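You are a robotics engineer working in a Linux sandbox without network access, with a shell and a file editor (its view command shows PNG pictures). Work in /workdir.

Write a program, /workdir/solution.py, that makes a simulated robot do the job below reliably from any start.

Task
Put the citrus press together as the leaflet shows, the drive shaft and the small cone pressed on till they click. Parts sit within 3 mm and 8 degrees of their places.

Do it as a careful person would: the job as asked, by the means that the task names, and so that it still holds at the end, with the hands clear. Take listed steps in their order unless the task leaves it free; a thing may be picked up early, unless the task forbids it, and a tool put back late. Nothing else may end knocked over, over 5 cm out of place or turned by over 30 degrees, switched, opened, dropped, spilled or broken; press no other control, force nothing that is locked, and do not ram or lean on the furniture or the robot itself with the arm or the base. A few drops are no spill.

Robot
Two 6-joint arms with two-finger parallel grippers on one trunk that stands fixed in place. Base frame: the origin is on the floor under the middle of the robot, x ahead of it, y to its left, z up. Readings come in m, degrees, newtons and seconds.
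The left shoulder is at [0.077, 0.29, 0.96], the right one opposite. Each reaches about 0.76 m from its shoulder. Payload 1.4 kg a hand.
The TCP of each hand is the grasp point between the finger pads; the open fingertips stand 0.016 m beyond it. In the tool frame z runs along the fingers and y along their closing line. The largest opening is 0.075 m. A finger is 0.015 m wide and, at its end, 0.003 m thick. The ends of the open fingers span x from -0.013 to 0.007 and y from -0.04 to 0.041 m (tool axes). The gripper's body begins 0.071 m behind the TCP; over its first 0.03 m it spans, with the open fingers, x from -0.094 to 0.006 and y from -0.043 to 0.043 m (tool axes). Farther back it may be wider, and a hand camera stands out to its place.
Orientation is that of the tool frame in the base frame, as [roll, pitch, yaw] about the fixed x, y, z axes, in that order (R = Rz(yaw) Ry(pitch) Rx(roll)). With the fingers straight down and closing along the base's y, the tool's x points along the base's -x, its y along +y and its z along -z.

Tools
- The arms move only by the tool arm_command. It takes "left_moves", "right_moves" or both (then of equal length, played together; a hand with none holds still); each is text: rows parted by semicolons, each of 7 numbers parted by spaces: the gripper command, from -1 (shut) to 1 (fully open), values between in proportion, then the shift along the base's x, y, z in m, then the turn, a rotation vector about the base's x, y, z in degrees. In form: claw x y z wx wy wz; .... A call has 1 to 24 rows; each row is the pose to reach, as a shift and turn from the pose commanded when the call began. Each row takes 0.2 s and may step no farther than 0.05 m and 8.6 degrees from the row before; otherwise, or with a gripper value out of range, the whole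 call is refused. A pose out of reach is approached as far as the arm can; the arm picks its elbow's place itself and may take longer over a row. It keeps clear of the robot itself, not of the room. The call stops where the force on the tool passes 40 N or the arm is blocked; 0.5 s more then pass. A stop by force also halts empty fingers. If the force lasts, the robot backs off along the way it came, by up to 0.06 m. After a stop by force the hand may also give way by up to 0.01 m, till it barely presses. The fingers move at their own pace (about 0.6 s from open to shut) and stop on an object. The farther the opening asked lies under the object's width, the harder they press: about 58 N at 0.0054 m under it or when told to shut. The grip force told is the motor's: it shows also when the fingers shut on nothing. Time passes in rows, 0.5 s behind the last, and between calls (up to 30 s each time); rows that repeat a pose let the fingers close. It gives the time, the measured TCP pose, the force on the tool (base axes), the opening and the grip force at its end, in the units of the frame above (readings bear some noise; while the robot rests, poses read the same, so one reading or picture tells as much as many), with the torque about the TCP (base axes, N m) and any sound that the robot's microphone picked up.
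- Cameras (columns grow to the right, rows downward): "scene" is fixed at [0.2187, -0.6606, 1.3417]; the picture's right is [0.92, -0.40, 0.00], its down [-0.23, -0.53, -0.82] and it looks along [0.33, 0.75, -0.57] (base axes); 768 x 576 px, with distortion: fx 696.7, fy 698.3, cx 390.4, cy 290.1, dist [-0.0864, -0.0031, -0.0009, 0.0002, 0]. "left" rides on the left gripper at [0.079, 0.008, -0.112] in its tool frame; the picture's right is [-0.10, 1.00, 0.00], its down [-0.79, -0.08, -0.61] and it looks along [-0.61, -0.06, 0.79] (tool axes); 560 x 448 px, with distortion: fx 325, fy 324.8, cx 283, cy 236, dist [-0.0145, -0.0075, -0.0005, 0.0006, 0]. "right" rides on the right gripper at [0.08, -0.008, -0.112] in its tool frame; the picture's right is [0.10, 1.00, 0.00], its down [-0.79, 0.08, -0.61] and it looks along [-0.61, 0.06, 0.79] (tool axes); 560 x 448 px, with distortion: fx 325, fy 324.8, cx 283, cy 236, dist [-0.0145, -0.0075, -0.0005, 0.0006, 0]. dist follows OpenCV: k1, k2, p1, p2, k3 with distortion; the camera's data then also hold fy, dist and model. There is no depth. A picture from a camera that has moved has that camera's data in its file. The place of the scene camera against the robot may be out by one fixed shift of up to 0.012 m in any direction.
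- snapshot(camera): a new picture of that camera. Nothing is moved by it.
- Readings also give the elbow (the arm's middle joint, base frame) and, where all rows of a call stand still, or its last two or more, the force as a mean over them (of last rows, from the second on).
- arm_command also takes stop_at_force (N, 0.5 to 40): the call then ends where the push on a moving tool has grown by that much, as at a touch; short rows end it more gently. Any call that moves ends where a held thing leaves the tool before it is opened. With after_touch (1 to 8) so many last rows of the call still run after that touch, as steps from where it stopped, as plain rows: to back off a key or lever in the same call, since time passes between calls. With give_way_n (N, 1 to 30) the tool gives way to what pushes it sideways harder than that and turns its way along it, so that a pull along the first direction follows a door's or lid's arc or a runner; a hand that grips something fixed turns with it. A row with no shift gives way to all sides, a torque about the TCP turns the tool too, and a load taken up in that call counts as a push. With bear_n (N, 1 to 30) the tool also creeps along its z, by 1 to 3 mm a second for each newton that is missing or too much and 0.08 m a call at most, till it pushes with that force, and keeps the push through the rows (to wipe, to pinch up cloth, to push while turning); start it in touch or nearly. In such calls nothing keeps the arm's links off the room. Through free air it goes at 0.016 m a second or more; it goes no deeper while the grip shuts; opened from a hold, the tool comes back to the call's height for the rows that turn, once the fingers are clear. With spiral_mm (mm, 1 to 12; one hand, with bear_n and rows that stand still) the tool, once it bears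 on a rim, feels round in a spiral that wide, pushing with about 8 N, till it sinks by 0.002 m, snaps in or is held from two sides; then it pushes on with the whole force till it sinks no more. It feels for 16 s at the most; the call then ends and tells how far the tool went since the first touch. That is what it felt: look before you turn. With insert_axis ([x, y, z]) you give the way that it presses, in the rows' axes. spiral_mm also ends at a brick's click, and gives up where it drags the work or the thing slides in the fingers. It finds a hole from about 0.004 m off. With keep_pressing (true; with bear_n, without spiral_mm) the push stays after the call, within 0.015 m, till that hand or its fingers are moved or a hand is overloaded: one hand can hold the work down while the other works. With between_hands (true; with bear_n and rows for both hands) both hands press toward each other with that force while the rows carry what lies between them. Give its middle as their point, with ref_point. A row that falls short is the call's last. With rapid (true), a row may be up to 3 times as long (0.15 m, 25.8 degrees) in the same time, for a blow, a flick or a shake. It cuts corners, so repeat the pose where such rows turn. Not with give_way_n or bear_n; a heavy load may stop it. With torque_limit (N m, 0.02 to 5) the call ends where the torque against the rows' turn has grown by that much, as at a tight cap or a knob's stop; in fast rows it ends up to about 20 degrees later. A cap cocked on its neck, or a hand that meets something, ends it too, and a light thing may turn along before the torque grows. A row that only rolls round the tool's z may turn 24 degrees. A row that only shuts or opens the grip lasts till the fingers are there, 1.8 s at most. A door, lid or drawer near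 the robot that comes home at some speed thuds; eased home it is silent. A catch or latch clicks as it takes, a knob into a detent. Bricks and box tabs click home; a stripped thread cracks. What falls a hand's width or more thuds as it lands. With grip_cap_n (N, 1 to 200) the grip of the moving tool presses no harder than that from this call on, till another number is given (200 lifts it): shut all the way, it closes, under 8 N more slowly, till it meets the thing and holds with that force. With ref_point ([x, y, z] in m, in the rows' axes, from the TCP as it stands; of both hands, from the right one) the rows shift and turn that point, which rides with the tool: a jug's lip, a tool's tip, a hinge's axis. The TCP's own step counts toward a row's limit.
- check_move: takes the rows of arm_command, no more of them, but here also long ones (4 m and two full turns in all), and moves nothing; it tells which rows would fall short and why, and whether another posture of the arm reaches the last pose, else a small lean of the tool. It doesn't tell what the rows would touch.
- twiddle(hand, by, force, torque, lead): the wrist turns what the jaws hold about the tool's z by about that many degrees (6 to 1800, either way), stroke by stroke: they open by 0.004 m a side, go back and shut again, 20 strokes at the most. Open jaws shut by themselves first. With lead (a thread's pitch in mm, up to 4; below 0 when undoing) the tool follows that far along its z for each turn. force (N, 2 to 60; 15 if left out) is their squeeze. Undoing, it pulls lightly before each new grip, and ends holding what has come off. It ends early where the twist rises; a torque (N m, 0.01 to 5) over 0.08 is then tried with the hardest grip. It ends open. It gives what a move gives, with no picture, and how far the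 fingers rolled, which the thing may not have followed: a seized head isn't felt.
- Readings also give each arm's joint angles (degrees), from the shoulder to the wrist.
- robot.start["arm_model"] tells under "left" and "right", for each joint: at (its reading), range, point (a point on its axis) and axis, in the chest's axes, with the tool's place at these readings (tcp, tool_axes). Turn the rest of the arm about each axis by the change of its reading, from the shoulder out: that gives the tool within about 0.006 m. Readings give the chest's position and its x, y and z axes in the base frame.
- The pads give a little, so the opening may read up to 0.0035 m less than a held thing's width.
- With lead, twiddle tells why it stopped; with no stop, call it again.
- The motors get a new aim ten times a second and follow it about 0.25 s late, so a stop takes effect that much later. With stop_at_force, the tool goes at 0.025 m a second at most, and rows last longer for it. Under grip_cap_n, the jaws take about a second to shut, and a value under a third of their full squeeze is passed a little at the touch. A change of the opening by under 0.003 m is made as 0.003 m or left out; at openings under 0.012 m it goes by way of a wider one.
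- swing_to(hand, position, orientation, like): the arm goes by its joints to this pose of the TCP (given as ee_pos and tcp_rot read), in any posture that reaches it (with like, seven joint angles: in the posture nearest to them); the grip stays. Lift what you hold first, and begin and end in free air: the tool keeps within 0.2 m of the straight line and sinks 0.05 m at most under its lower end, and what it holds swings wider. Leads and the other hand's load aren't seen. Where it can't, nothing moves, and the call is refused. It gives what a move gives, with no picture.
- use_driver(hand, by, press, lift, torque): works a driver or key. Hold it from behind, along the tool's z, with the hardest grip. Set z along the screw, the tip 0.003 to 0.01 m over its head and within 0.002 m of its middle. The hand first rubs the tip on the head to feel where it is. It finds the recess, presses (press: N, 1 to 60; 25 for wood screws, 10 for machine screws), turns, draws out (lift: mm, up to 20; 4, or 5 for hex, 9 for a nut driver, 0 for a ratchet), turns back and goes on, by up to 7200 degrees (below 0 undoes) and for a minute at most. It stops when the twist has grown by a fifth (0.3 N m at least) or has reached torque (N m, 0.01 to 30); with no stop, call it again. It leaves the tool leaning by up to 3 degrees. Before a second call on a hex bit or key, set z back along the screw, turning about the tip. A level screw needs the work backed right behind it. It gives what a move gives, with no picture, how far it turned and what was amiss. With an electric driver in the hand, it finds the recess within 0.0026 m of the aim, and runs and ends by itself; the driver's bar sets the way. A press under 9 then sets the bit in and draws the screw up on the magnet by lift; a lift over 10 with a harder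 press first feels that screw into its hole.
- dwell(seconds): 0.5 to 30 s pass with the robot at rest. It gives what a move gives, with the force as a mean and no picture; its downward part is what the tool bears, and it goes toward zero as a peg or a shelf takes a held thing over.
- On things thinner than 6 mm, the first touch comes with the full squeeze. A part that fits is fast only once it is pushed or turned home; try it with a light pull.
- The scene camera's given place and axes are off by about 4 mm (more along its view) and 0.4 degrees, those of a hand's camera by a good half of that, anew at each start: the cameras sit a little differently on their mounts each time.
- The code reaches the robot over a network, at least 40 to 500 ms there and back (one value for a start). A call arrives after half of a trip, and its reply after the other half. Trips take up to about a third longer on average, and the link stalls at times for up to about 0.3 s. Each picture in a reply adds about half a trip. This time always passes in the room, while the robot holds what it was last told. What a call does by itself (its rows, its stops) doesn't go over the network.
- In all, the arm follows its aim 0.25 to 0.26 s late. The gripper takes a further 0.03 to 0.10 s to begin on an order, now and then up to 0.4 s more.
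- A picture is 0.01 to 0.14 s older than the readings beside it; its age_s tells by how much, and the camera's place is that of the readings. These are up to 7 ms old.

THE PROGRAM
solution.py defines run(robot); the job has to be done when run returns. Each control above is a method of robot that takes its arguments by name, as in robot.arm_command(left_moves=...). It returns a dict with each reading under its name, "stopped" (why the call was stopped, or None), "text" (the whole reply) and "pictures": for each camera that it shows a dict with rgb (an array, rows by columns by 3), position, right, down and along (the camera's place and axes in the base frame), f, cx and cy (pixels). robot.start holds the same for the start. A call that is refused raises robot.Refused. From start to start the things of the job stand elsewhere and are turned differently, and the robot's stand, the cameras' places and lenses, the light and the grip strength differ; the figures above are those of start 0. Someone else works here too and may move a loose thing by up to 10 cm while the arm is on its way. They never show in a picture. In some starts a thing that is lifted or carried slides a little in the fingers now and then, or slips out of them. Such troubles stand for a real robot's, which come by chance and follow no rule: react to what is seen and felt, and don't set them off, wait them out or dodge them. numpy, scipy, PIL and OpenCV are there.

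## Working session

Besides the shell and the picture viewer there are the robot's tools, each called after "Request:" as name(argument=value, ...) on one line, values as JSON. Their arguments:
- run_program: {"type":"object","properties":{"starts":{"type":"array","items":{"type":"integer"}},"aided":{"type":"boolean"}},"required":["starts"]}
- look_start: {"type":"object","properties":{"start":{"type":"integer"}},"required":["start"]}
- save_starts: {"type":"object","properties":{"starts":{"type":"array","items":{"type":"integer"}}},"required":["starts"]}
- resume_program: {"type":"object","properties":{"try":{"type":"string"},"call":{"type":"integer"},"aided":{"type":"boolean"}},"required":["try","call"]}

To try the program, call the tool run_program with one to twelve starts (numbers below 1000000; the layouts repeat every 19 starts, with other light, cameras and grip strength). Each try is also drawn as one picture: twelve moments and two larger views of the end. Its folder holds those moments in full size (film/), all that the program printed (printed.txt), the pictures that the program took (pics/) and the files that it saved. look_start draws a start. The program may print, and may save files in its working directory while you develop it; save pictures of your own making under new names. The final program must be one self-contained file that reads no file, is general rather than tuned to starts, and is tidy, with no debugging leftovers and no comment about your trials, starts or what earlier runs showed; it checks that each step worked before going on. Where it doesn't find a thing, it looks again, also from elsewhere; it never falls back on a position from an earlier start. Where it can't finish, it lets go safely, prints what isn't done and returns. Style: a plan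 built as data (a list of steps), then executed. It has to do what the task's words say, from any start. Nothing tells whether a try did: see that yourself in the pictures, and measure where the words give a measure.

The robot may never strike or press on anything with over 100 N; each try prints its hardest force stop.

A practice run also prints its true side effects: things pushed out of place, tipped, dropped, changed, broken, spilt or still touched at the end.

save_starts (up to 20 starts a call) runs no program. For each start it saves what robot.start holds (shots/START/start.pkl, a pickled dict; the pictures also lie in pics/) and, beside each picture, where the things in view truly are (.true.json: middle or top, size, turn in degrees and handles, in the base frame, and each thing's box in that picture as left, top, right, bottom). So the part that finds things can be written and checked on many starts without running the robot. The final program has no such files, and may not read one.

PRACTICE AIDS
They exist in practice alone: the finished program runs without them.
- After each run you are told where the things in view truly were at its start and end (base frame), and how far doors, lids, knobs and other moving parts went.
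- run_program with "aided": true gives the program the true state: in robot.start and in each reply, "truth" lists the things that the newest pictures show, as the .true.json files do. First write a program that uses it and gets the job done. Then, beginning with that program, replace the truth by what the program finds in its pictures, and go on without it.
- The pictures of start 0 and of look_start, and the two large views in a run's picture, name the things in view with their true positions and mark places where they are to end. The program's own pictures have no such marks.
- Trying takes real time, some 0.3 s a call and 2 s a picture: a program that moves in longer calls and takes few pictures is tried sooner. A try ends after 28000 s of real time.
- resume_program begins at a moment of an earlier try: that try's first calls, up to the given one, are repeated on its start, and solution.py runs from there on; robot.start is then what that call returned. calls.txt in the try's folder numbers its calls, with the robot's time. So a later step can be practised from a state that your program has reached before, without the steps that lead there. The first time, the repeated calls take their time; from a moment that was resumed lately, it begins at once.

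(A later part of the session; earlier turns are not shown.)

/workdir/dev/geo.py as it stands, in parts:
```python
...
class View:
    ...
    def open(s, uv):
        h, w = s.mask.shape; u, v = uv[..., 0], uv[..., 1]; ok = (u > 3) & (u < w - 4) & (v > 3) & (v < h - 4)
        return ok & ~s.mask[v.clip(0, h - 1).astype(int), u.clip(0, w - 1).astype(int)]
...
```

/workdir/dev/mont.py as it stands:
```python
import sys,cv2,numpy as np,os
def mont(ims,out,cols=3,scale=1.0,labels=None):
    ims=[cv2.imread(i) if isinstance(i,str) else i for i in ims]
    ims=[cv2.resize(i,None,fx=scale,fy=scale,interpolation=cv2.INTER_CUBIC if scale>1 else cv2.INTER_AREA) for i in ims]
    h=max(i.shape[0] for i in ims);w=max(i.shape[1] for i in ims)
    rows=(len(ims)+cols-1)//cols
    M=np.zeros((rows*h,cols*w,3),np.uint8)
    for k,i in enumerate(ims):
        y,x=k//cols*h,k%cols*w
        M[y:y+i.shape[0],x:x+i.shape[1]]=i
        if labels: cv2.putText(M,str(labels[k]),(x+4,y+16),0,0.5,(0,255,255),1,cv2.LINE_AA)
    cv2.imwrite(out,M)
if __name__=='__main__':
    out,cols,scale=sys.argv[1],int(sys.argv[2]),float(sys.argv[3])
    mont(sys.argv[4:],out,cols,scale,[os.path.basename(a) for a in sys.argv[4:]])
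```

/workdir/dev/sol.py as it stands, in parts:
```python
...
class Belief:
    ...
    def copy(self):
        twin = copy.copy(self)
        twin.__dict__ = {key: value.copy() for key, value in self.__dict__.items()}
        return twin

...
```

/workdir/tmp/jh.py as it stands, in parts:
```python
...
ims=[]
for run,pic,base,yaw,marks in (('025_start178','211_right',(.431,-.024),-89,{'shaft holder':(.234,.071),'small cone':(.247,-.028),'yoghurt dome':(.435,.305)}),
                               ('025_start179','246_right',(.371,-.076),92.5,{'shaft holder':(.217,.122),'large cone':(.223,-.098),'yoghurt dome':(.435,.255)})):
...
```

Request:
run_program(starts=[168,172,173,174,175,176,177,185,189,197,198,203], aided=false)

```text
start 168: the program ran to its end; ended at 661 s after 398 calls; force stops 0; side effects: none; picture: runs/027_start168/film.png
truly, at the start (base frame, m): citrus press base middle [0.515, 0.035, 0.772], turned -90.0 degrees; seal ring middle [0.323, 0.254, 0.745], turned -90.0 degrees; juice jug middle [0.579, 0.18, 0.766], turned 50.0 degrees; pulp strainer middle [0.522, -0.108, 0.752], turned 162.0 degrees; pulp wiper middle [0.445, 0.18, 0.753], turned -90.0 degrees; large cone middle [0.324, 0.002, 0.765], turned -85.0 degrees; dust cover middle [0.374, -0.099, 0.787], turned 87.0 degrees; drive shaft middle [0.362, 0.17, 0.79], turned -100.0 degrees; small cone middle [0.408, 0.082, 0.759], turned 132.0 degrees; shaft holder middle [0.362, 0.17, 0.751], turned -100.0 degrees; clear dome middle [0.535, 0.355, 0.782], turned -90.0 degrees; green jar lid middle [0.365, 0.43, 0.746], turned -90.0 degrees
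truly, at the end (base frame, m): citrus press base middle [0.515, 0.035, 0.772], turned -90.0 degrees; seal ring middle [0.515, 0.036, 0.795], turned -112.0 degrees; juice jug middle [0.514, 0.029, 0.816], turned -91.0 degrees; pulp strainer middle [0.514, 0.035, 0.847], turned 178.0 degrees; pulp wiper middle [0.515, 0.035, 0.855], turned -89.0 degrees; large cone middle [0.514, 0.035, 0.896], turned -69.0 degrees; dust cover middle [0.513, 0.035, 0.899], turned 102.0 degrees; clear dome middle [0.535, 0.355, 0.782], turned -90.0 degrees; yoghurt maker middle [0.53, 0.575, 0.766], turned -90.0 degrees
The citrus press is together.

start 172: the program ran to its end; ended at 777 s after 430 calls; force stops 0; side effects: none; picture: runs/027_start172/film.png
truly, at the start (base frame, m): citrus press base middle [0.49, 0.028, 0.772], turned -96.0 degrees; seal ring middle [0.273, 0.258, 0.745], turned 71.0 degrees; juice jug middle [0.529, 0.18, 0.766], turned 50.0 degrees; pulp strainer middle [0.53, -0.117, 0.752], turned -94.0 degrees; pulp wiper middle [0.391, 0.195, 0.753], turned 95.0 degrees; large cone middle [0.296, -0.066, 0.765], turned -112.0 degrees; dust cover middle [0.407, -0.114, 0.787], turned -92.0 degrees; drive shaft middle [0.306, 0.172, 0.79], turned -93.0 degrees; small cone middle [0.368, 0.061, 0.759], turned -53.0 degrees; shaft holder middle [0.306, 0.172, 0.751], turned -93.0 degrees; clear dome middle [0.485, 0.355, 0.782], turned -90.0 degrees; green jar lid middle [0.315, 0.43, 0.746], turned -90.0 degrees; red jar lid middle [0.315, 0.52, 0.746], turned -90.0 degrees; leaflet middle [0.669, 0.035, 0.885], turned -90.0 degrees; yoghurt maker middle [0.48, 0.575, 0.766], turned -90.0 degrees; orange jar lid middle [0.315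, 0.61, 0.746], turned -90.0 degrees
truly, at the end (base frame, m): citrus press base middle [0.49, 0.028, 0.772], turned -96.0 degrees; juice jug middle [0.489, 0.022, 0.816], turned -96.0 degrees; pulp strainer middle [0.489, 0.029, 0.847], turned -84.0 degrees; large cone middle [0.49, 0.028, 0.896], turned -87.0 degrees; dust cover middle [0.488, 0.029, 0.899], turned -82.0 degrees; clear dome middle [0.485, 0.355, 0.782], turned -90.0 degrees; yoghurt maker middle [0.48, 0.575, 0.766], turned -90.0 degrees; blue yoghurt jar middle [0.46, 0.735, 0.773], turned -90.0 degrees; orange yoghurt jar middle [0.378, 0.78, 0.773], turned -90.0 degrees; leaflet middle [0.669, 0.575, 0.885], turned -90.0 degrees
The citrus press is together.

start 173: the program ran to its end; ended at 838 s after 444 calls; force stops 0; side effects: none; picture: runs/027_start173/film.png
truly, at the start (base frame, m): citrus press base middle [0.462, -0.083, 0.772], turned -88.0 degrees; seal ring middle [0.35, -0.049, 0.745], turned 114.0 degrees; juice jug middle [0.529, 0.08, 0.766], turned 50.0 degrees; pulp strainer middle [0.527, -0.222, 0.752], turned -91.0 degrees; pulp wiper middle [0.378, 0.079, 0.753], turned -105.0 degrees; large cone middle [0.283, -0.127, 0.765], turned 172.0 degrees; dust cover middle [0.391, -0.218, 0.787], turned -83.0 degrees; drive shaft middle [0.272, 0.107, 0.79], turned -114.0 degrees; small cone middle [0.259, -0.007, 0.759], turned 131.0 degrees; shaft holder middle [0.272, 0.107, 0.751], turned -114.0 degrees; clear dome middle [0.485, 0.255, 0.782], turned -90.0 degrees; green jar lid middle [0.315, 0.33, 0.746], turned -90.0 degrees; leaflet middle [0.669, -0.065, 0.885], turned -90.0 degrees
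truly, at the end (base frame, m): pulp strainer middle [0.461, -0.083, 0.847], turned -72.0 degrees; pulp wiper middle [0.462, -0.083, 0.855], turned -88.0 degrees; dust cover middle [0.461, -0.083, 0.899], turned -67.0 degrees; drive shaft middle [0.462, -0.083, 0.836], turned -178.0 degrees; small cone middle [0.462, -0.083, 0.887], turned 92.0 degrees; yoghurt maker middle [0.48, 0.475, 0.766], turned -90.0 degrees; orange yoghurt jar middle [0.378, 0.68, 0.773], turned -90.0 degrees; blue yoghurt jar middle [0.46, 0.635, 0.773], turned -90.0 degrees; clear dome middle [0.485, 0.255, 0.782], turned -90.0 degrees; green yoghurt jar middle [0.545, 0.635, 0.773], turned -90.0 degrees; shaft holder middle [0.272, 0.106, 0.751], turned -114.0 degrees; leaflet middle [0.669, 0.475, 0.885], turned -90.0 degrees
The citrus press is together.

start 174: the program ran to its end; ended at 696 s after 457 calls; force stops 0; side effects: none; picture: runs/027_start174/film.png
truly, at the start (base frame, m): citrus press base middle [0.496, -0.029, 0.772], turned -80.0 degrees; seal ring middle [0.442, 0.177, 0.745], turned -169.0 degrees; juice jug middle [0.579, 0.13, 0.766], turned 50.0 degrees; pulp strainer middle [0.58, -0.16, 0.752], turned -90.0 degrees; pulp wiper middle [0.439, 0.101, 0.753], turned -81.0 degrees; large cone middle [0.335, -0.156, 0.765], turned 173.0 degrees; dust cover middle [0.447, -0.16, 0.787], turned -90.0 degrees; drive shaft middle [0.339, 0.166, 0.79], turned -81.0 degrees; small cone middle [0.333, -0.057, 0.759], turned -35.0 degrees; shaft holder middle [0.339, 0.166, 0.751], turned -81.0 degrees; green jar lid middle [0.365, 0.38, 0.746], turned -90.0 degrees; clear dome middle [0.535, 0.305, 0.782], turned -90.0 degrees; red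 jar lid middle [0.365, 0.47, 0.746], turned -90.0 degrees; leaflet middle [0.719, -0.015, 0.885], turned -90.0 degrees
truly, at the end (base frame, m): citrus press base middle [0.496, -0.029, 0.772], turned -80.0 degrees; juice jug middle [0.498, -0.034, 0.816], turned -79.0 degrees; pulp strainer middle [0.496, -0.029, 0.847], turned -97.0 degrees; pulp wiper middle [0.496, -0.028, 0.855], turned -80.0 degrees; large cone middle [0.495, -0.029, 0.896], turned 168.0 degrees; dust cover middle [0.495, -0.03, 0.899], turned -80.0 degrees; drive shaft middle [0.496, -0.029, 0.836], turned -80.0 degrees; small cone middle [0.496, -0.029, 0.887], turned 11.0 degrees; red jar lid middle [0.365, 0.47, 0.746], turned -90.0 degrees; yoghurt maker middle [0.53, 0.525, 0.766], turned -90.0 degrees; clear dome middle [0.535, 0.305, 0.782], turned -90.0 degrees; shaft holder middle [0.339, 0.166, 0.751], turned -81.0 degrees
The citrus press is together.

start 175: the program ran to its end; ended at 586 s after 390 calls; force stops 0; side effects: none; picture: runs/027_start175/film.png
truly, at the start (base frame, m): citrus press base middle [0.515, 0.027, 0.772], turned -88.0 degrees; seal ring middle [0.313, 0.173, 0.745], turned 157.0 degrees; juice jug middle [0.579, 0.18, 0.766], turned 50.0 degrees; pulp strainer middle [0.557, -0.11, 0.752], turned -91.0 degrees; pulp wiper middle [0.426, 0.158, 0.753], turned -65.0 degrees; large cone middle [0.395, 0.016, 0.765], turned -22.0 degrees; dust cover middle [0.437, -0.115, 0.787], turned -90.0 degrees; drive shaft middle [0.319, 0.099, 0.79], turned -100.0 degrees; small cone middle [0.324, -0.098, 0.759], turned -170.0 degrees; shaft holder middle [0.319, 0.099, 0.751], turned -100.0 degrees; green jar lid middle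 [0.365, 0.43, 0.746], turned -90.0 degrees; clear dome middle [0.535, 0.355, 0.782], turned -90.0 degrees; leaflet middle [0.719, 0.035, 0.885], turned -90.0 degrees
truly, at the end (base frame, m): citrus press base middle [0.515, 0.027, 0.772], turned -88.0 degrees; seal ring middle [0.515, 0.027, 0.795], turned 132.0 degrees; juice jug middle [0.515, 0.021, 0.816], turned -88.0 degrees; pulp strainer middle [0.514, 0.027, 0.847], turned -104.0 degrees; pulp wiper middle [0.515, 0.026, 0.855], turned -87.0 degrees; large cone middle [0.515, 0.027, 0.896], turned -33.0 degrees; dust cover middle [0.514, 0.028, 0.899], turned -71.0 degrees; clear dome middle [0.535, 0.355, 0.782], turned -90.0 degrees
The citrus press is together.

start 176: the program ran to its end; ended at 672 s after 457 calls; force stops 0; side effects: none; picture: runs/027_start176/film.png
truly, at the start (base frame, m): citrus press base middle [0.488, -0.124, 0.772], turned -91.0 degrees; seal ring middle [0.279, -0.154, 0.745], turned 49.0 degrees; juice jug middle [0.529, 0.03, 0.766], turned 50.0 degrees; pulp strainer middle [0.533, -0.259, 0.752], turned -90.0 degrees; pulp wiper middle [0.38, 0.031, 0.753], turned -73.0 degrees; large cone middle [0.36, -0.092, 0.765], turned 114.0 degrees; dust cover middle [0.377, -0.249, 0.787], turned -90.0 degrees; drive shaft middle [0.264, -0.061, 0.79], turned -95.0 degrees; small cone middle [0.31, 0.138, 0.759], turned 164.0 degrees; shaft holder middle [0.264, -0.061, 0.751], turned -95.0 degrees; green jar lid middle [0.315, 0.28, 0.746], turned -90.0 degrees; clear dome middle [0.485, 0.205, 0.782], turned -90.0 degrees; leaflet middle [0.669, -0.115, 0.885], turned -90.0 degrees; red jar lid middle [0.315, 0.37, 0.746], turned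 -90.0 degrees
truly, at the end (base frame, m): citrus press base middle [0.488, -0.124, 0.772], turned -91.0 degrees; juice jug middle [0.488, -0.131, 0.816], turned -91.0 degrees; pulp strainer middle [0.487, -0.124, 0.847], turned -91.0 degrees; pulp wiper middle [0.488, -0.124, 0.855], turned -92.0 degrees; dust cover middle [0.487, -0.124, 0.899], turned -89.0 degrees; drive shaft middle [0.488, -0.124, 0.836], turned 177.0 degrees; small cone middle [0.488, -0.124, 0.887], turned 87.0 degrees; orange jar lid middle [0.315, 0.46, 0.746], turned -90.0 degrees; red jar lid middle [0.315, 0.37, 0.746], turned -90.0 degrees; orange yoghurt jar middle [0.378, 0.63, 0.773], turned -90.0 degrees; yoghurt maker middle [0.48, 0.425, 0.766], turned -90.0 degrees; blue yoghurt jar middle [0.46, 0.585, 0.773], turned -90.0 degrees; green yoghurt jar middle [0.545, 0.585, 0.773], turned -90.0 degrees; clear dome middle [0.485, 0.205, 0.782], turned -90.0 degrees; leaflet middle [0.669, 0.425, 0.885], turned -90.0 degrees
The citrus press is together.

start 177: the program ran to its end; ended at 710 s after 453 calls; force stops 0; side effects: none; picture: runs/027_start177/film.png
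truly, at the start (base frame, m): citrus press base middle [0.497, -0.081, 0.772], turned -97.0 degrees; seal ring middle [0.36, -0.092, 0.745], turned 125.0 degrees; juice jug middle [0.529, 0.08, 0.766], turned 50.0 degrees; pulp strainer middle [0.523, -0.215, 0.752], turned -87.0 degrees; pulp wiper middle [0.384, 0.057, 0.753], turned -83.0 degrees; large cone middle [0.281, -0.183, 0.765], turned -105.0 degrees; dust cover middle [0.397, -0.21, 0.787], turned -90.0 degrees; drive shaft middle [0.277, 0.047, 0.79], turned -65.0 degrees; small cone middle [0.258, -0.052, 0.759], turned 173.0 degrees; shaft holder middle [0.277, 0.047, 0.751], turned -65.0 degrees; green jar lid middle [0.315, 0.33, 0.746], turned -90.0 degrees; clear dome middle [0.485, 0.255, 0.782], turned -90.0 degrees; red jar lid middle [0.315, 0.42, 0.746], turned -90.0 degrees; leaflet middle [0.669, -0.065, 0.885], turned -90.0 degrees
truly, at the end (base frame, m): citrus press base middle [0.496, -0.081, 0.772], turned -97.0 degrees; juice jug middle [0.495, -0.088, 0.816], turned -98.0 degrees; pulp strainer middle [0.496, -0.081, 0.847], turned -80.0 degrees; pulp wiper middle [0.496, -0.081, 0.855], turned -97.0 degrees; large cone middle [0.496, -0.08, 0.896], turned -69.0 degrees; dust cover middle [0.495, -0.081, 0.899], turned -83.0 degrees; green yoghurt jar middle [0.545, 0.635, 0.773], turned -90.0 degrees; leaflet middle [0.669, 0.475, 0.885], turned -90.0 degrees
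The citrus press is together.

start 185: the program ran to its end; ended at 664 s after 411 calls; force stops 0; side effects: none; picture: runs/027_start185/film.png
truly, at the start (base frame, m): citrus press base middle [0.415, 0.085, 0.772], turned -90.0 degrees; seal ring middle [0.261, 0.318, 0.745], turned -6.0 degrees; juice jug middle [0.479, 0.23, 0.766], turned 50.0 degrees; pulp strainer middle [0.47, -0.047, 0.752], turned -99.0 degrees; pulp wiper middle [0.341, 0.202, 0.753], turned -89.0 degrees; large cone middle [0.217, -0.05, 0.765], turned -16.0 degrees; dust cover middle [0.331, -0.055, 0.787], turned 90.0 degrees; drive shaft middle [0.25, 0.193, 0.79], turned -106.0 degrees; small cone middle [0.287, 0.067, 0.759], turned -117.0 degrees; shaft holder middle [0.25, 0.193, 0.751], turned -106.0 degrees; clear dome middle [0.435, 0.405, 0.782], turned -90.0 degrees; green jar lid middle [0.265, 0.48, 0.746], turned -90.0 degrees; leaflet middle [0.619, 0.085, 0.885], turned -90.0 degrees; red jar lid middle [0.265, 0.57, 0.746], turned -90.0 degrees
truly, at the end (base frame, m): citrus press base middle [0.415, 0.085, 0.772], turned -90.0 degrees; juice jug middle [0.415, 0.079, 0.816], turned -90.0 degrees; pulp strainer middle [0.414, 0.085, 0.847], turned -84.0 degrees; pulp wiper middle [0.415, 0.085, 0.855], turned -91.0 degrees; large cone middle [0.414, 0.085, 0.896], turned -150.0 degrees; dust cover middle [0.413, 0.085, 0.899], turned 121.0 degrees; drive shaft middle [0.415, 0.085, 0.836], turned -92.0 degrees; green jar lid middle [0.265, 0.48, 0.746], turned -90.0 degrees; red jar lid middle [0.265, 0.57, 0.746], turned -90.0 degrees; clear dome middle [0.435, 0.405, 0.782], turned -90.0 degrees; orange jar lid middle [0.265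, 0.66, 0.746], turned -90.0 degrees; yoghurt maker middle [0.43, 0.625, 0.766], turned -90.0 degrees; shaft holder middle [0.249, 0.192, 0.751], turned -106.0 degrees; leaflet middle [0.619, 0.625, 0.885], turned -90.0 degrees; blue yoghurt jar middle [0.41, 0.785, 0.773], turned -90.0 degrees
The citrus press is together.

start 189: the program ran to its end; ended at 625 s after 423 calls; force stops 0; side effects: none; picture: runs/027_start189/film.png
truly, at the start (base frame, m): citrus press base middle [0.431, -0.087, 0.772], turned -91.0 degrees; seal ring middle [0.247, -0.152, 0.745], turned 65.0 degrees; juice jug middle [0.479, 0.08, 0.766], turned 50.0 degrees; pulp strainer middle [0.48, -0.21, 0.752], turned -90.0 degrees; pulp wiper middle [0.337, 0.043, 0.753], turned -86.0 degrees; large cone middle [0.243, -0.227, 0.765], turned 171.0 degrees; dust cover middle [0.35, -0.216, 0.787], turned -89.0 degrees; drive shaft middle [0.237, 0.088, 0.79], turned -97.0 degrees; small cone middle [0.27, -0.077, 0.759], turned -118.0 degrees; shaft holder middle [0.237, 0.088, 0.751], turned -97.0 degrees; clear dome middle [0.435, 0.255, 0.782], turned -90.0 degrees; leaflet middle [0.619, -0.065, 0.885], turned -90.0 degrees; green jar lid middle [0.265, 0.33, 0.746], turned -90.0 degrees; red jar lid middle [0.265, 0.42, 0.746], turned -90.0 degrees
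truly, at the end (base frame, m): citrus press base middle [0.431, -0.087, 0.772], turned -91.0 degrees; juice jug middle [0.43, -0.093, 0.816], turned -92.0 degrees; pulp strainer middle [0.43, -0.087, 0.847], turned -61.0 degrees; pulp wiper middle [0.431, -0.087, 0.855], turned -91.0 degrees; large cone middle [0.431, -0.087, 0.896], turned -143.0 degrees; dust cover middle [0.429, -0.088, 0.899], turned -73.0 degrees; drive shaft middle [0.431, -0.087, 0.836], turned 177.0 degrees; green jar lid middle [0.265, 0.33, 0.746], turned -90.0 degrees; leaflet middle [0.619, 0.475, 0.885], turned -90.0 degrees; shaft holder middle [0.236, 0.087, 0.751], turned -97.0 degrees
The citrus press is together.

start 197: the program ran to its end; ended at 748 s after 474 calls; force stops 0; side effects: none; picture: runs/027_start197/film.png
truly, at the start (base frame, m): citrus press base middle [0.431, -0.024, 0.772], turned -89.0 degrees; seal ring middle [0.207, -0.105, 0.745], turned 31.0 degrees; juice jug middle [0.479, 0.13, 0.766], turned 50.0 degrees; pulp strainer middle [0.468, -0.174, 0.752], turned -87.0 degrees; pulp wiper middle [0.335, 0.104, 0.753], turned -81.0 degrees; large cone middle [0.219, -0.185, 0.765], turned 6.0 degrees; dust cover middle [0.339, -0.158, 0.787], turned -85.0 degrees; drive shaft middle [0.235, 0.07, 0.79], turned -113.0 degrees; small cone middle [0.247, -0.028, 0.759], turned -5.0 degrees; shaft holder middle [0.235, 0.07, 0.751], turned -113.0 degrees; clear dome middle [0.435, 0.305, 0.782], turned -90.0 degrees; leaflet middle [0.619, -0.015, 0.885], turned -90.0 degrees; green jar lid middle [0.265, 0.38, 0.746], turned -90.0 degrees
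truly, at the end (base frame, m): citrus press base middle [0.432, -0.023, 0.772], turned -89.0 degrees; seal ring middle [0.432, -0.023, 0.795], turned 141.0 degrees; juice jug middle [0.431, -0.03, 0.816], turned -90.0 degrees; pulp strainer middle [0.431, -0.024, 0.847], turned -74.0 degrees; pulp wiper middle [0.432, -0.023, 0.855], turned -90.0 degrees; large cone middle [0.431, -0.023, 0.896], turned 109.0 degrees; dust cover middle [0.431, -0.024, 0.899], turned -117.0 degrees; drive shaft middle [0.432, -0.023, 0.836], turned -89.0 degrees; clear dome middle [0.435, 0.305, 0.782], turned -90.0 degrees; leaflet middle [0.619, 0.525, 0.885], turned -90.0 degrees
seal ring: it has turned between the fingers
dust cover: it is not where it was
The citrus press is together.

start 198: the program ran to its end; ended at 746 s after 468 calls; force stops 0; side effects: none; picture: runs/027_start198/film.png
truly, at the start (base frame, m): citrus press base middle [0.371, -0.076, 0.772], turned 92.0 degrees; seal ring middle [0.179, 0.053, 0.745], turned -178.0 degrees; juice jug middle [0.479, 0.08, 0.766], turned 50.0 degrees; pulp strainer middle [0.474, -0.223, 0.752], turned -86.0 degrees; pulp wiper middle [0.311, 0.076, 0.753], turned 68.0 degrees; large cone middle [0.223, -0.098, 0.765], turned 163.0 degrees; dust cover middle [0.33, -0.212, 0.787], turned -83.0 degrees; drive shaft middle [0.217, 0.122, 0.79], turned -84.0 degrees; small cone middle [0.224, -0.219, 0.759], turned 88.0 degrees; shaft holder middle [0.217, 0.122, 0.751], turned -84.0 degrees; clear dome middle [0.435, 0.255, 0.782], turned -90.0 degrees; leaflet middle [0.619, -0.065, 0.885], turned -90.0 degrees; green jar lid middle [0.265, 0.33, 0.746], turned -90.0 degrees; red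 jar lid middle [0.265, 0.42, 0.746], turned -90.0 degrees
truly, at the end (base frame, m): citrus press base middle [0.371, -0.076, 0.772], turned 92.0 degrees; juice jug middle [0.371, -0.069, 0.816], turned 92.0 degrees; pulp strainer middle [0.371, -0.077, 0.847], turned -70.0 degrees; pulp wiper middle [0.371, -0.076, 0.855], turned 95.0 degrees; large cone middle [0.371, -0.077, 0.896], turned 17.0 degrees; dust cover middle [0.37, -0.077, 0.899], turned -64.0 degrees; drive shaft middle [0.371, -0.076, 0.836], turned 3.0 degrees; small cone middle [0.371, -0.076, 0.887], turned 92.0 degrees; red jar lid middle [0.265, 0.42, 0.746], turned -90.0 degrees; orange jar lid middle [0.265, 0.51, 0.746], turned -90.0 degrees; green jar lid middle [0.265, 0.33, 0.746], turned -90.0 degrees; yoghurt maker middle [0.43, 0.475, 0.766], turned -90.0 degrees; clear dome middle [0.435, 0.255, 0.782], turned -90.0 degrees; leaflet middle [0.619, 0.475, 0.885], turned -90.0 degrees; shaft holder middle [0.217, 0.122, 0.751], turned -84.0 degrees
seal ring: there is no free way for the right arm
The citrus press is together.

start 203: the program ran to its end; ended at 786 s after 480 calls; force stops 0; side effects: none; picture: runs/027_start203/film.png
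truly, at the start (base frame, m): citrus press base middle [0.417, -0.027, 0.772], turned -88.0 degrees; seal ring middle [0.326, -0.032, 0.745], turned -168.0 degrees; juice jug middle [0.479, 0.13, 0.766], turned 50.0 degrees; pulp strainer middle [0.467, -0.178, 0.752], turned 91.0 degrees; pulp wiper middle [0.274, 0.16, 0.753], turned -5.0 degrees; large cone middle [0.219, -0.178, 0.765], turned 81.0 degrees; dust cover middle [0.346, -0.16, 0.787], turned -91.0 degrees; drive shaft middle [0.278, 0.053, 0.79], turned -63.0 degrees; small cone middle [0.232, -0.031, 0.759], turned 98.0 degrees; shaft holder middle [0.278, 0.053, 0.751], turned -63.0 degrees; clear dome middle [0.435, 0.305, 0.782], turned -90.0 degrees; green jar lid middle [0.265, 0.38, 0.746], turned -90.0 degrees; leaflet middle [0.619, -0.015, 0.885], turned -90.0 degrees; red jar lid middle [0.265, 0.47, 0.746], turned -90.0 degrees
truly, at the end (base frame, m): citrus press base middle [0.418, -0.03, 0.772], turned -85.0 degrees; seal ring middle [0.417, -0.03, 0.795], turned -176.0 degrees; juice jug middle [0.419, -0.037, 0.816], turned -86.0 degrees; pulp strainer middle [0.417, -0.031, 0.847], turned 109.0 degrees; pulp wiper middle [0.418, -0.03, 0.855], turned -85.0 degrees; large cone middle [0.418, -0.031, 0.896], turned -122.0 degrees; dust cover middle [0.416, -0.031, 0.899], turned -73.0 degrees; drive shaft middle [0.418, -0.03, 0.836], turned -86.0 degrees; small cone middle [0.418, -0.03, 0.887], turned -177.0 degrees; red jar lid middle [0.265, 0.47, 0.746], turned -90.0 degrees; green jar lid middle [0.265, 0.38, 0.746], turned -90.0 degrees; orange jar lid middle [0.265, 0.56, 0.746], turned -90.0 degrees; yoghurt maker middle [0.43, 0.525, 0.766], turned -90.0 degrees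; clear dome middle [0.435, 0.305, 0.782], turned -90.0 degrees; blue yoghurt jar middle [0.41, 0.685, 0.773], turned -90.0 degrees; orange yoghurt jar middle [0.328, 0.73, 0.773], turned -90.0 degrees
The citrus press is together.
```

```bash
cd /workdir && python tmp/hid.py 027 "{172:(.49,.028),173:(.462,-.083),174:(.496,-.029),176:(.488,-.124),177:(.496,-.081),185:(.415,.085),189:(.431,-.087),198:(.371,-.076)}" && cp tmp/a.png tmp/b.png && for s in 173; do echo $s: $(ls runs/027_start$s/pics | grep png | sed 's/.png//;s/_left/l/;s/_right/r/;s/_scene/s/' | tr '\n' ' '); done; python - <<'EOF'
import sys,cv2,glob,os; sys.path.insert(0,'dev')
from mont import mont
fs=[f for s in (173,176) for f in sorted(glob.glob(f'runs/027_start{s}/pics/*.png'))[-3:]]
mont([cv2.imread(f)[::-1,::-1].copy() for f in fs],'tmp/c.png',6,.56,[f[14:17]+' '+os.path.basename(f) for f in fs])
b,c=cv2.imread('tmp/b.png'),cv2.imread('tmp/c.png')
import numpy as np
cv2.imwrite('tmp/a.png',np.vstack([b,cv2.resize(c,(b.shape[1],c.shape[0]*b.shape[1]//c.shape[1]))]))
EOF
```

```text
173: 000l 000r 000s 004l 008r 013l 018r 022r 027r 042r 047r 049r 091r 095r 098r 106r 110r 113r 116l 138r 140l 171r 177r 179l 211r 214l 217l 220l 227l 233l 245l 280l 284r 287r 290r 296r 300r 304r 322r 335r 339r 342r 348r 351r 357r 371r 375r 380r 384r 386r 388l 392r 395r 412r 414r 418r 423r 426r 432r 455r 459r 462r 469r 472r 479r 493r
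```

View /workdir/tmp/a.png

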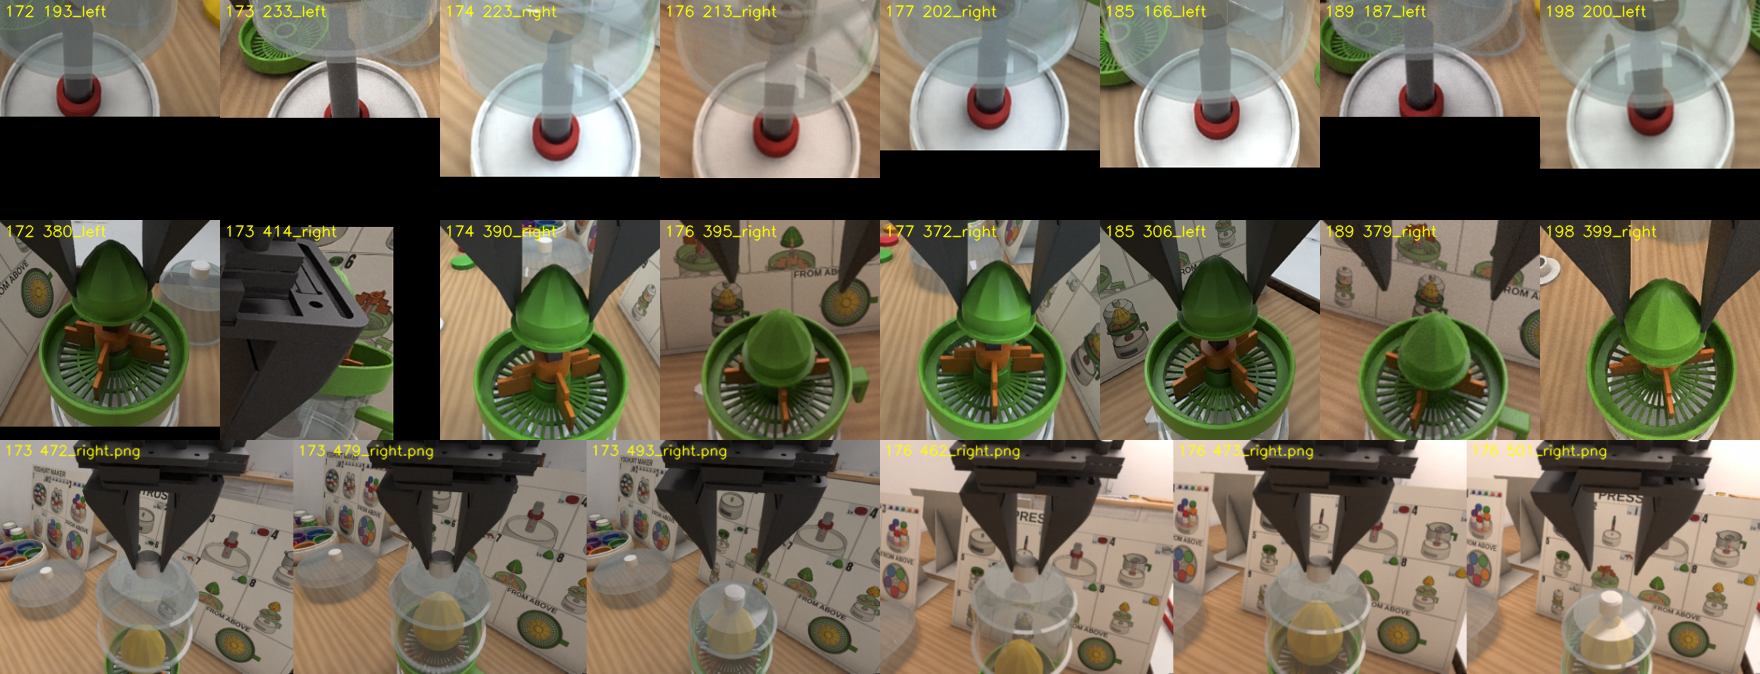

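```bash
cd /workdir && python - <<'EOF'
import re
s=open('tmp/jh.py').read()
a=s.index("(('025_start178'"); b=s.index("):\n    f=")
s=s[:a]+"(('027_start173','284_right',(.462,-.083),-88,{'shaft holder':(.272,.106),'small cone':(.259,-.007),'large cone':(.283,-.127),'yoghurt dome':(.485,.255)}),"+s[b:]
open('tmp/jh2.py','w').write(s)
EOF
python tmp/jh2.py; cmp solution.py runs/027_start173/solution.py && cmp solution.py dev/final_v12.py && echo "solution.py = the file that was run"; grep -n "#" solution.py | grep -v "^.*# -----" | cut -c1-150
```

```text
027_start173 {'base': np.float64(0.95), 'jug': np.float64(0.98), 'shaft holder': np.float64(1.17), 'small cone': np.float64(1.07), 'drive shaft': np.float64(1.02), 'yoghurt dome': np.float64(0.4), 'large cone': np.float64(1.06)} jug in base [-0.902  -0.3467 50.0498] heading vs true base -0.3 score 55
solution.py = the file that was run
112:STIFFNESS = np.array([80, 80, 80, 10, 10, 10]) * DEG       # N m for each degree that a joint trails its command
544:# Log ratios red/green and green/blue with their spreads, then the range of log brightness against the table's.
555:# Level slices through each thing that show its colour: colour, inner and outer radius, height.
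569:# Things that aren't round: the turn after which they look the same, and coloured spots that tell their heading.
576:# How much of its outline a thing usually shows where it is.
583:ROUND_RING = 29.7 * MM      # the opening under which the fingers squash the ring
597:    flow: np.ndarray        # how each pixel moves with the thing's pose
717:        if squashed(belief, name):      # its size then tells little of its distance
926:    seat: float                 # height of its foot over the base's foot
927:    width: float                # where the fingers take it
928:    tip: float                  # how high over its foot the fingertips are then
929:    gates: tuple                # heights over the seat at which it has to find its way into a close fit
930:    period: int = TURN          # turn after which it fits again
931:    leeway: float = 6           # degrees by which it may sit turned from such a fit
932:    sides: tuple = tuple(YAWS)  # headings from which the fingers can take it
933:    shut: float = 0             # the opening that holds it, where a full squeeze would squash it
935:    socket: bool = False        # its heading shows only from below
995:        as_read = carry(link_poses(self.hand, joints)[-1] @ inverse(tcp), gripper)   # the robot guards its stand by this
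1031:REGRIP = 1.5        # what it costs to set a part down and take it anew
1032:AWKWARD = 4.5       # over this cost, ways round are looked for
1193:RUN_UP = 14     # mm
1237:            # A soft part that only eases its press on the pads is reported lost, though the fingers stay as they were.
1412:            if share > 0.15 or not count:       # the edges alone may be another thing's
1442:SPUN = variance(0, 0, 0, 4)     # lets a picture correct a heading that earlier ones got wrong
1465:        self.failed = []            # (part, hand, yaw) of the grips that came to nothing
1466:        self.sweeps = Counter()     # how often each thing was sought everywhere in vain
1467:        self.sightings = Counter()  # in how many pictures each thing was seen
1469:        self.origin = None          # where the part in hand was taken from
1470:        self.grasp = None           # and how it was to be held
1502:                          for yaw in range(0, 360, 60)]        # cocked on the shaft's shoulder
1585:            if self.sightings[name] < 2:    # one picture may deceive
1761:            if self.step.shut:      # a ring that binds on the shaft slides down it once it is let go
1826:        if self.step.period == 360:     # the fingers hide its heading
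1900:                except Trouble:     # it may be caught under the robot's stand
1951:    except Exception as error:      # whatever went wrong, the hands still have to let go
```

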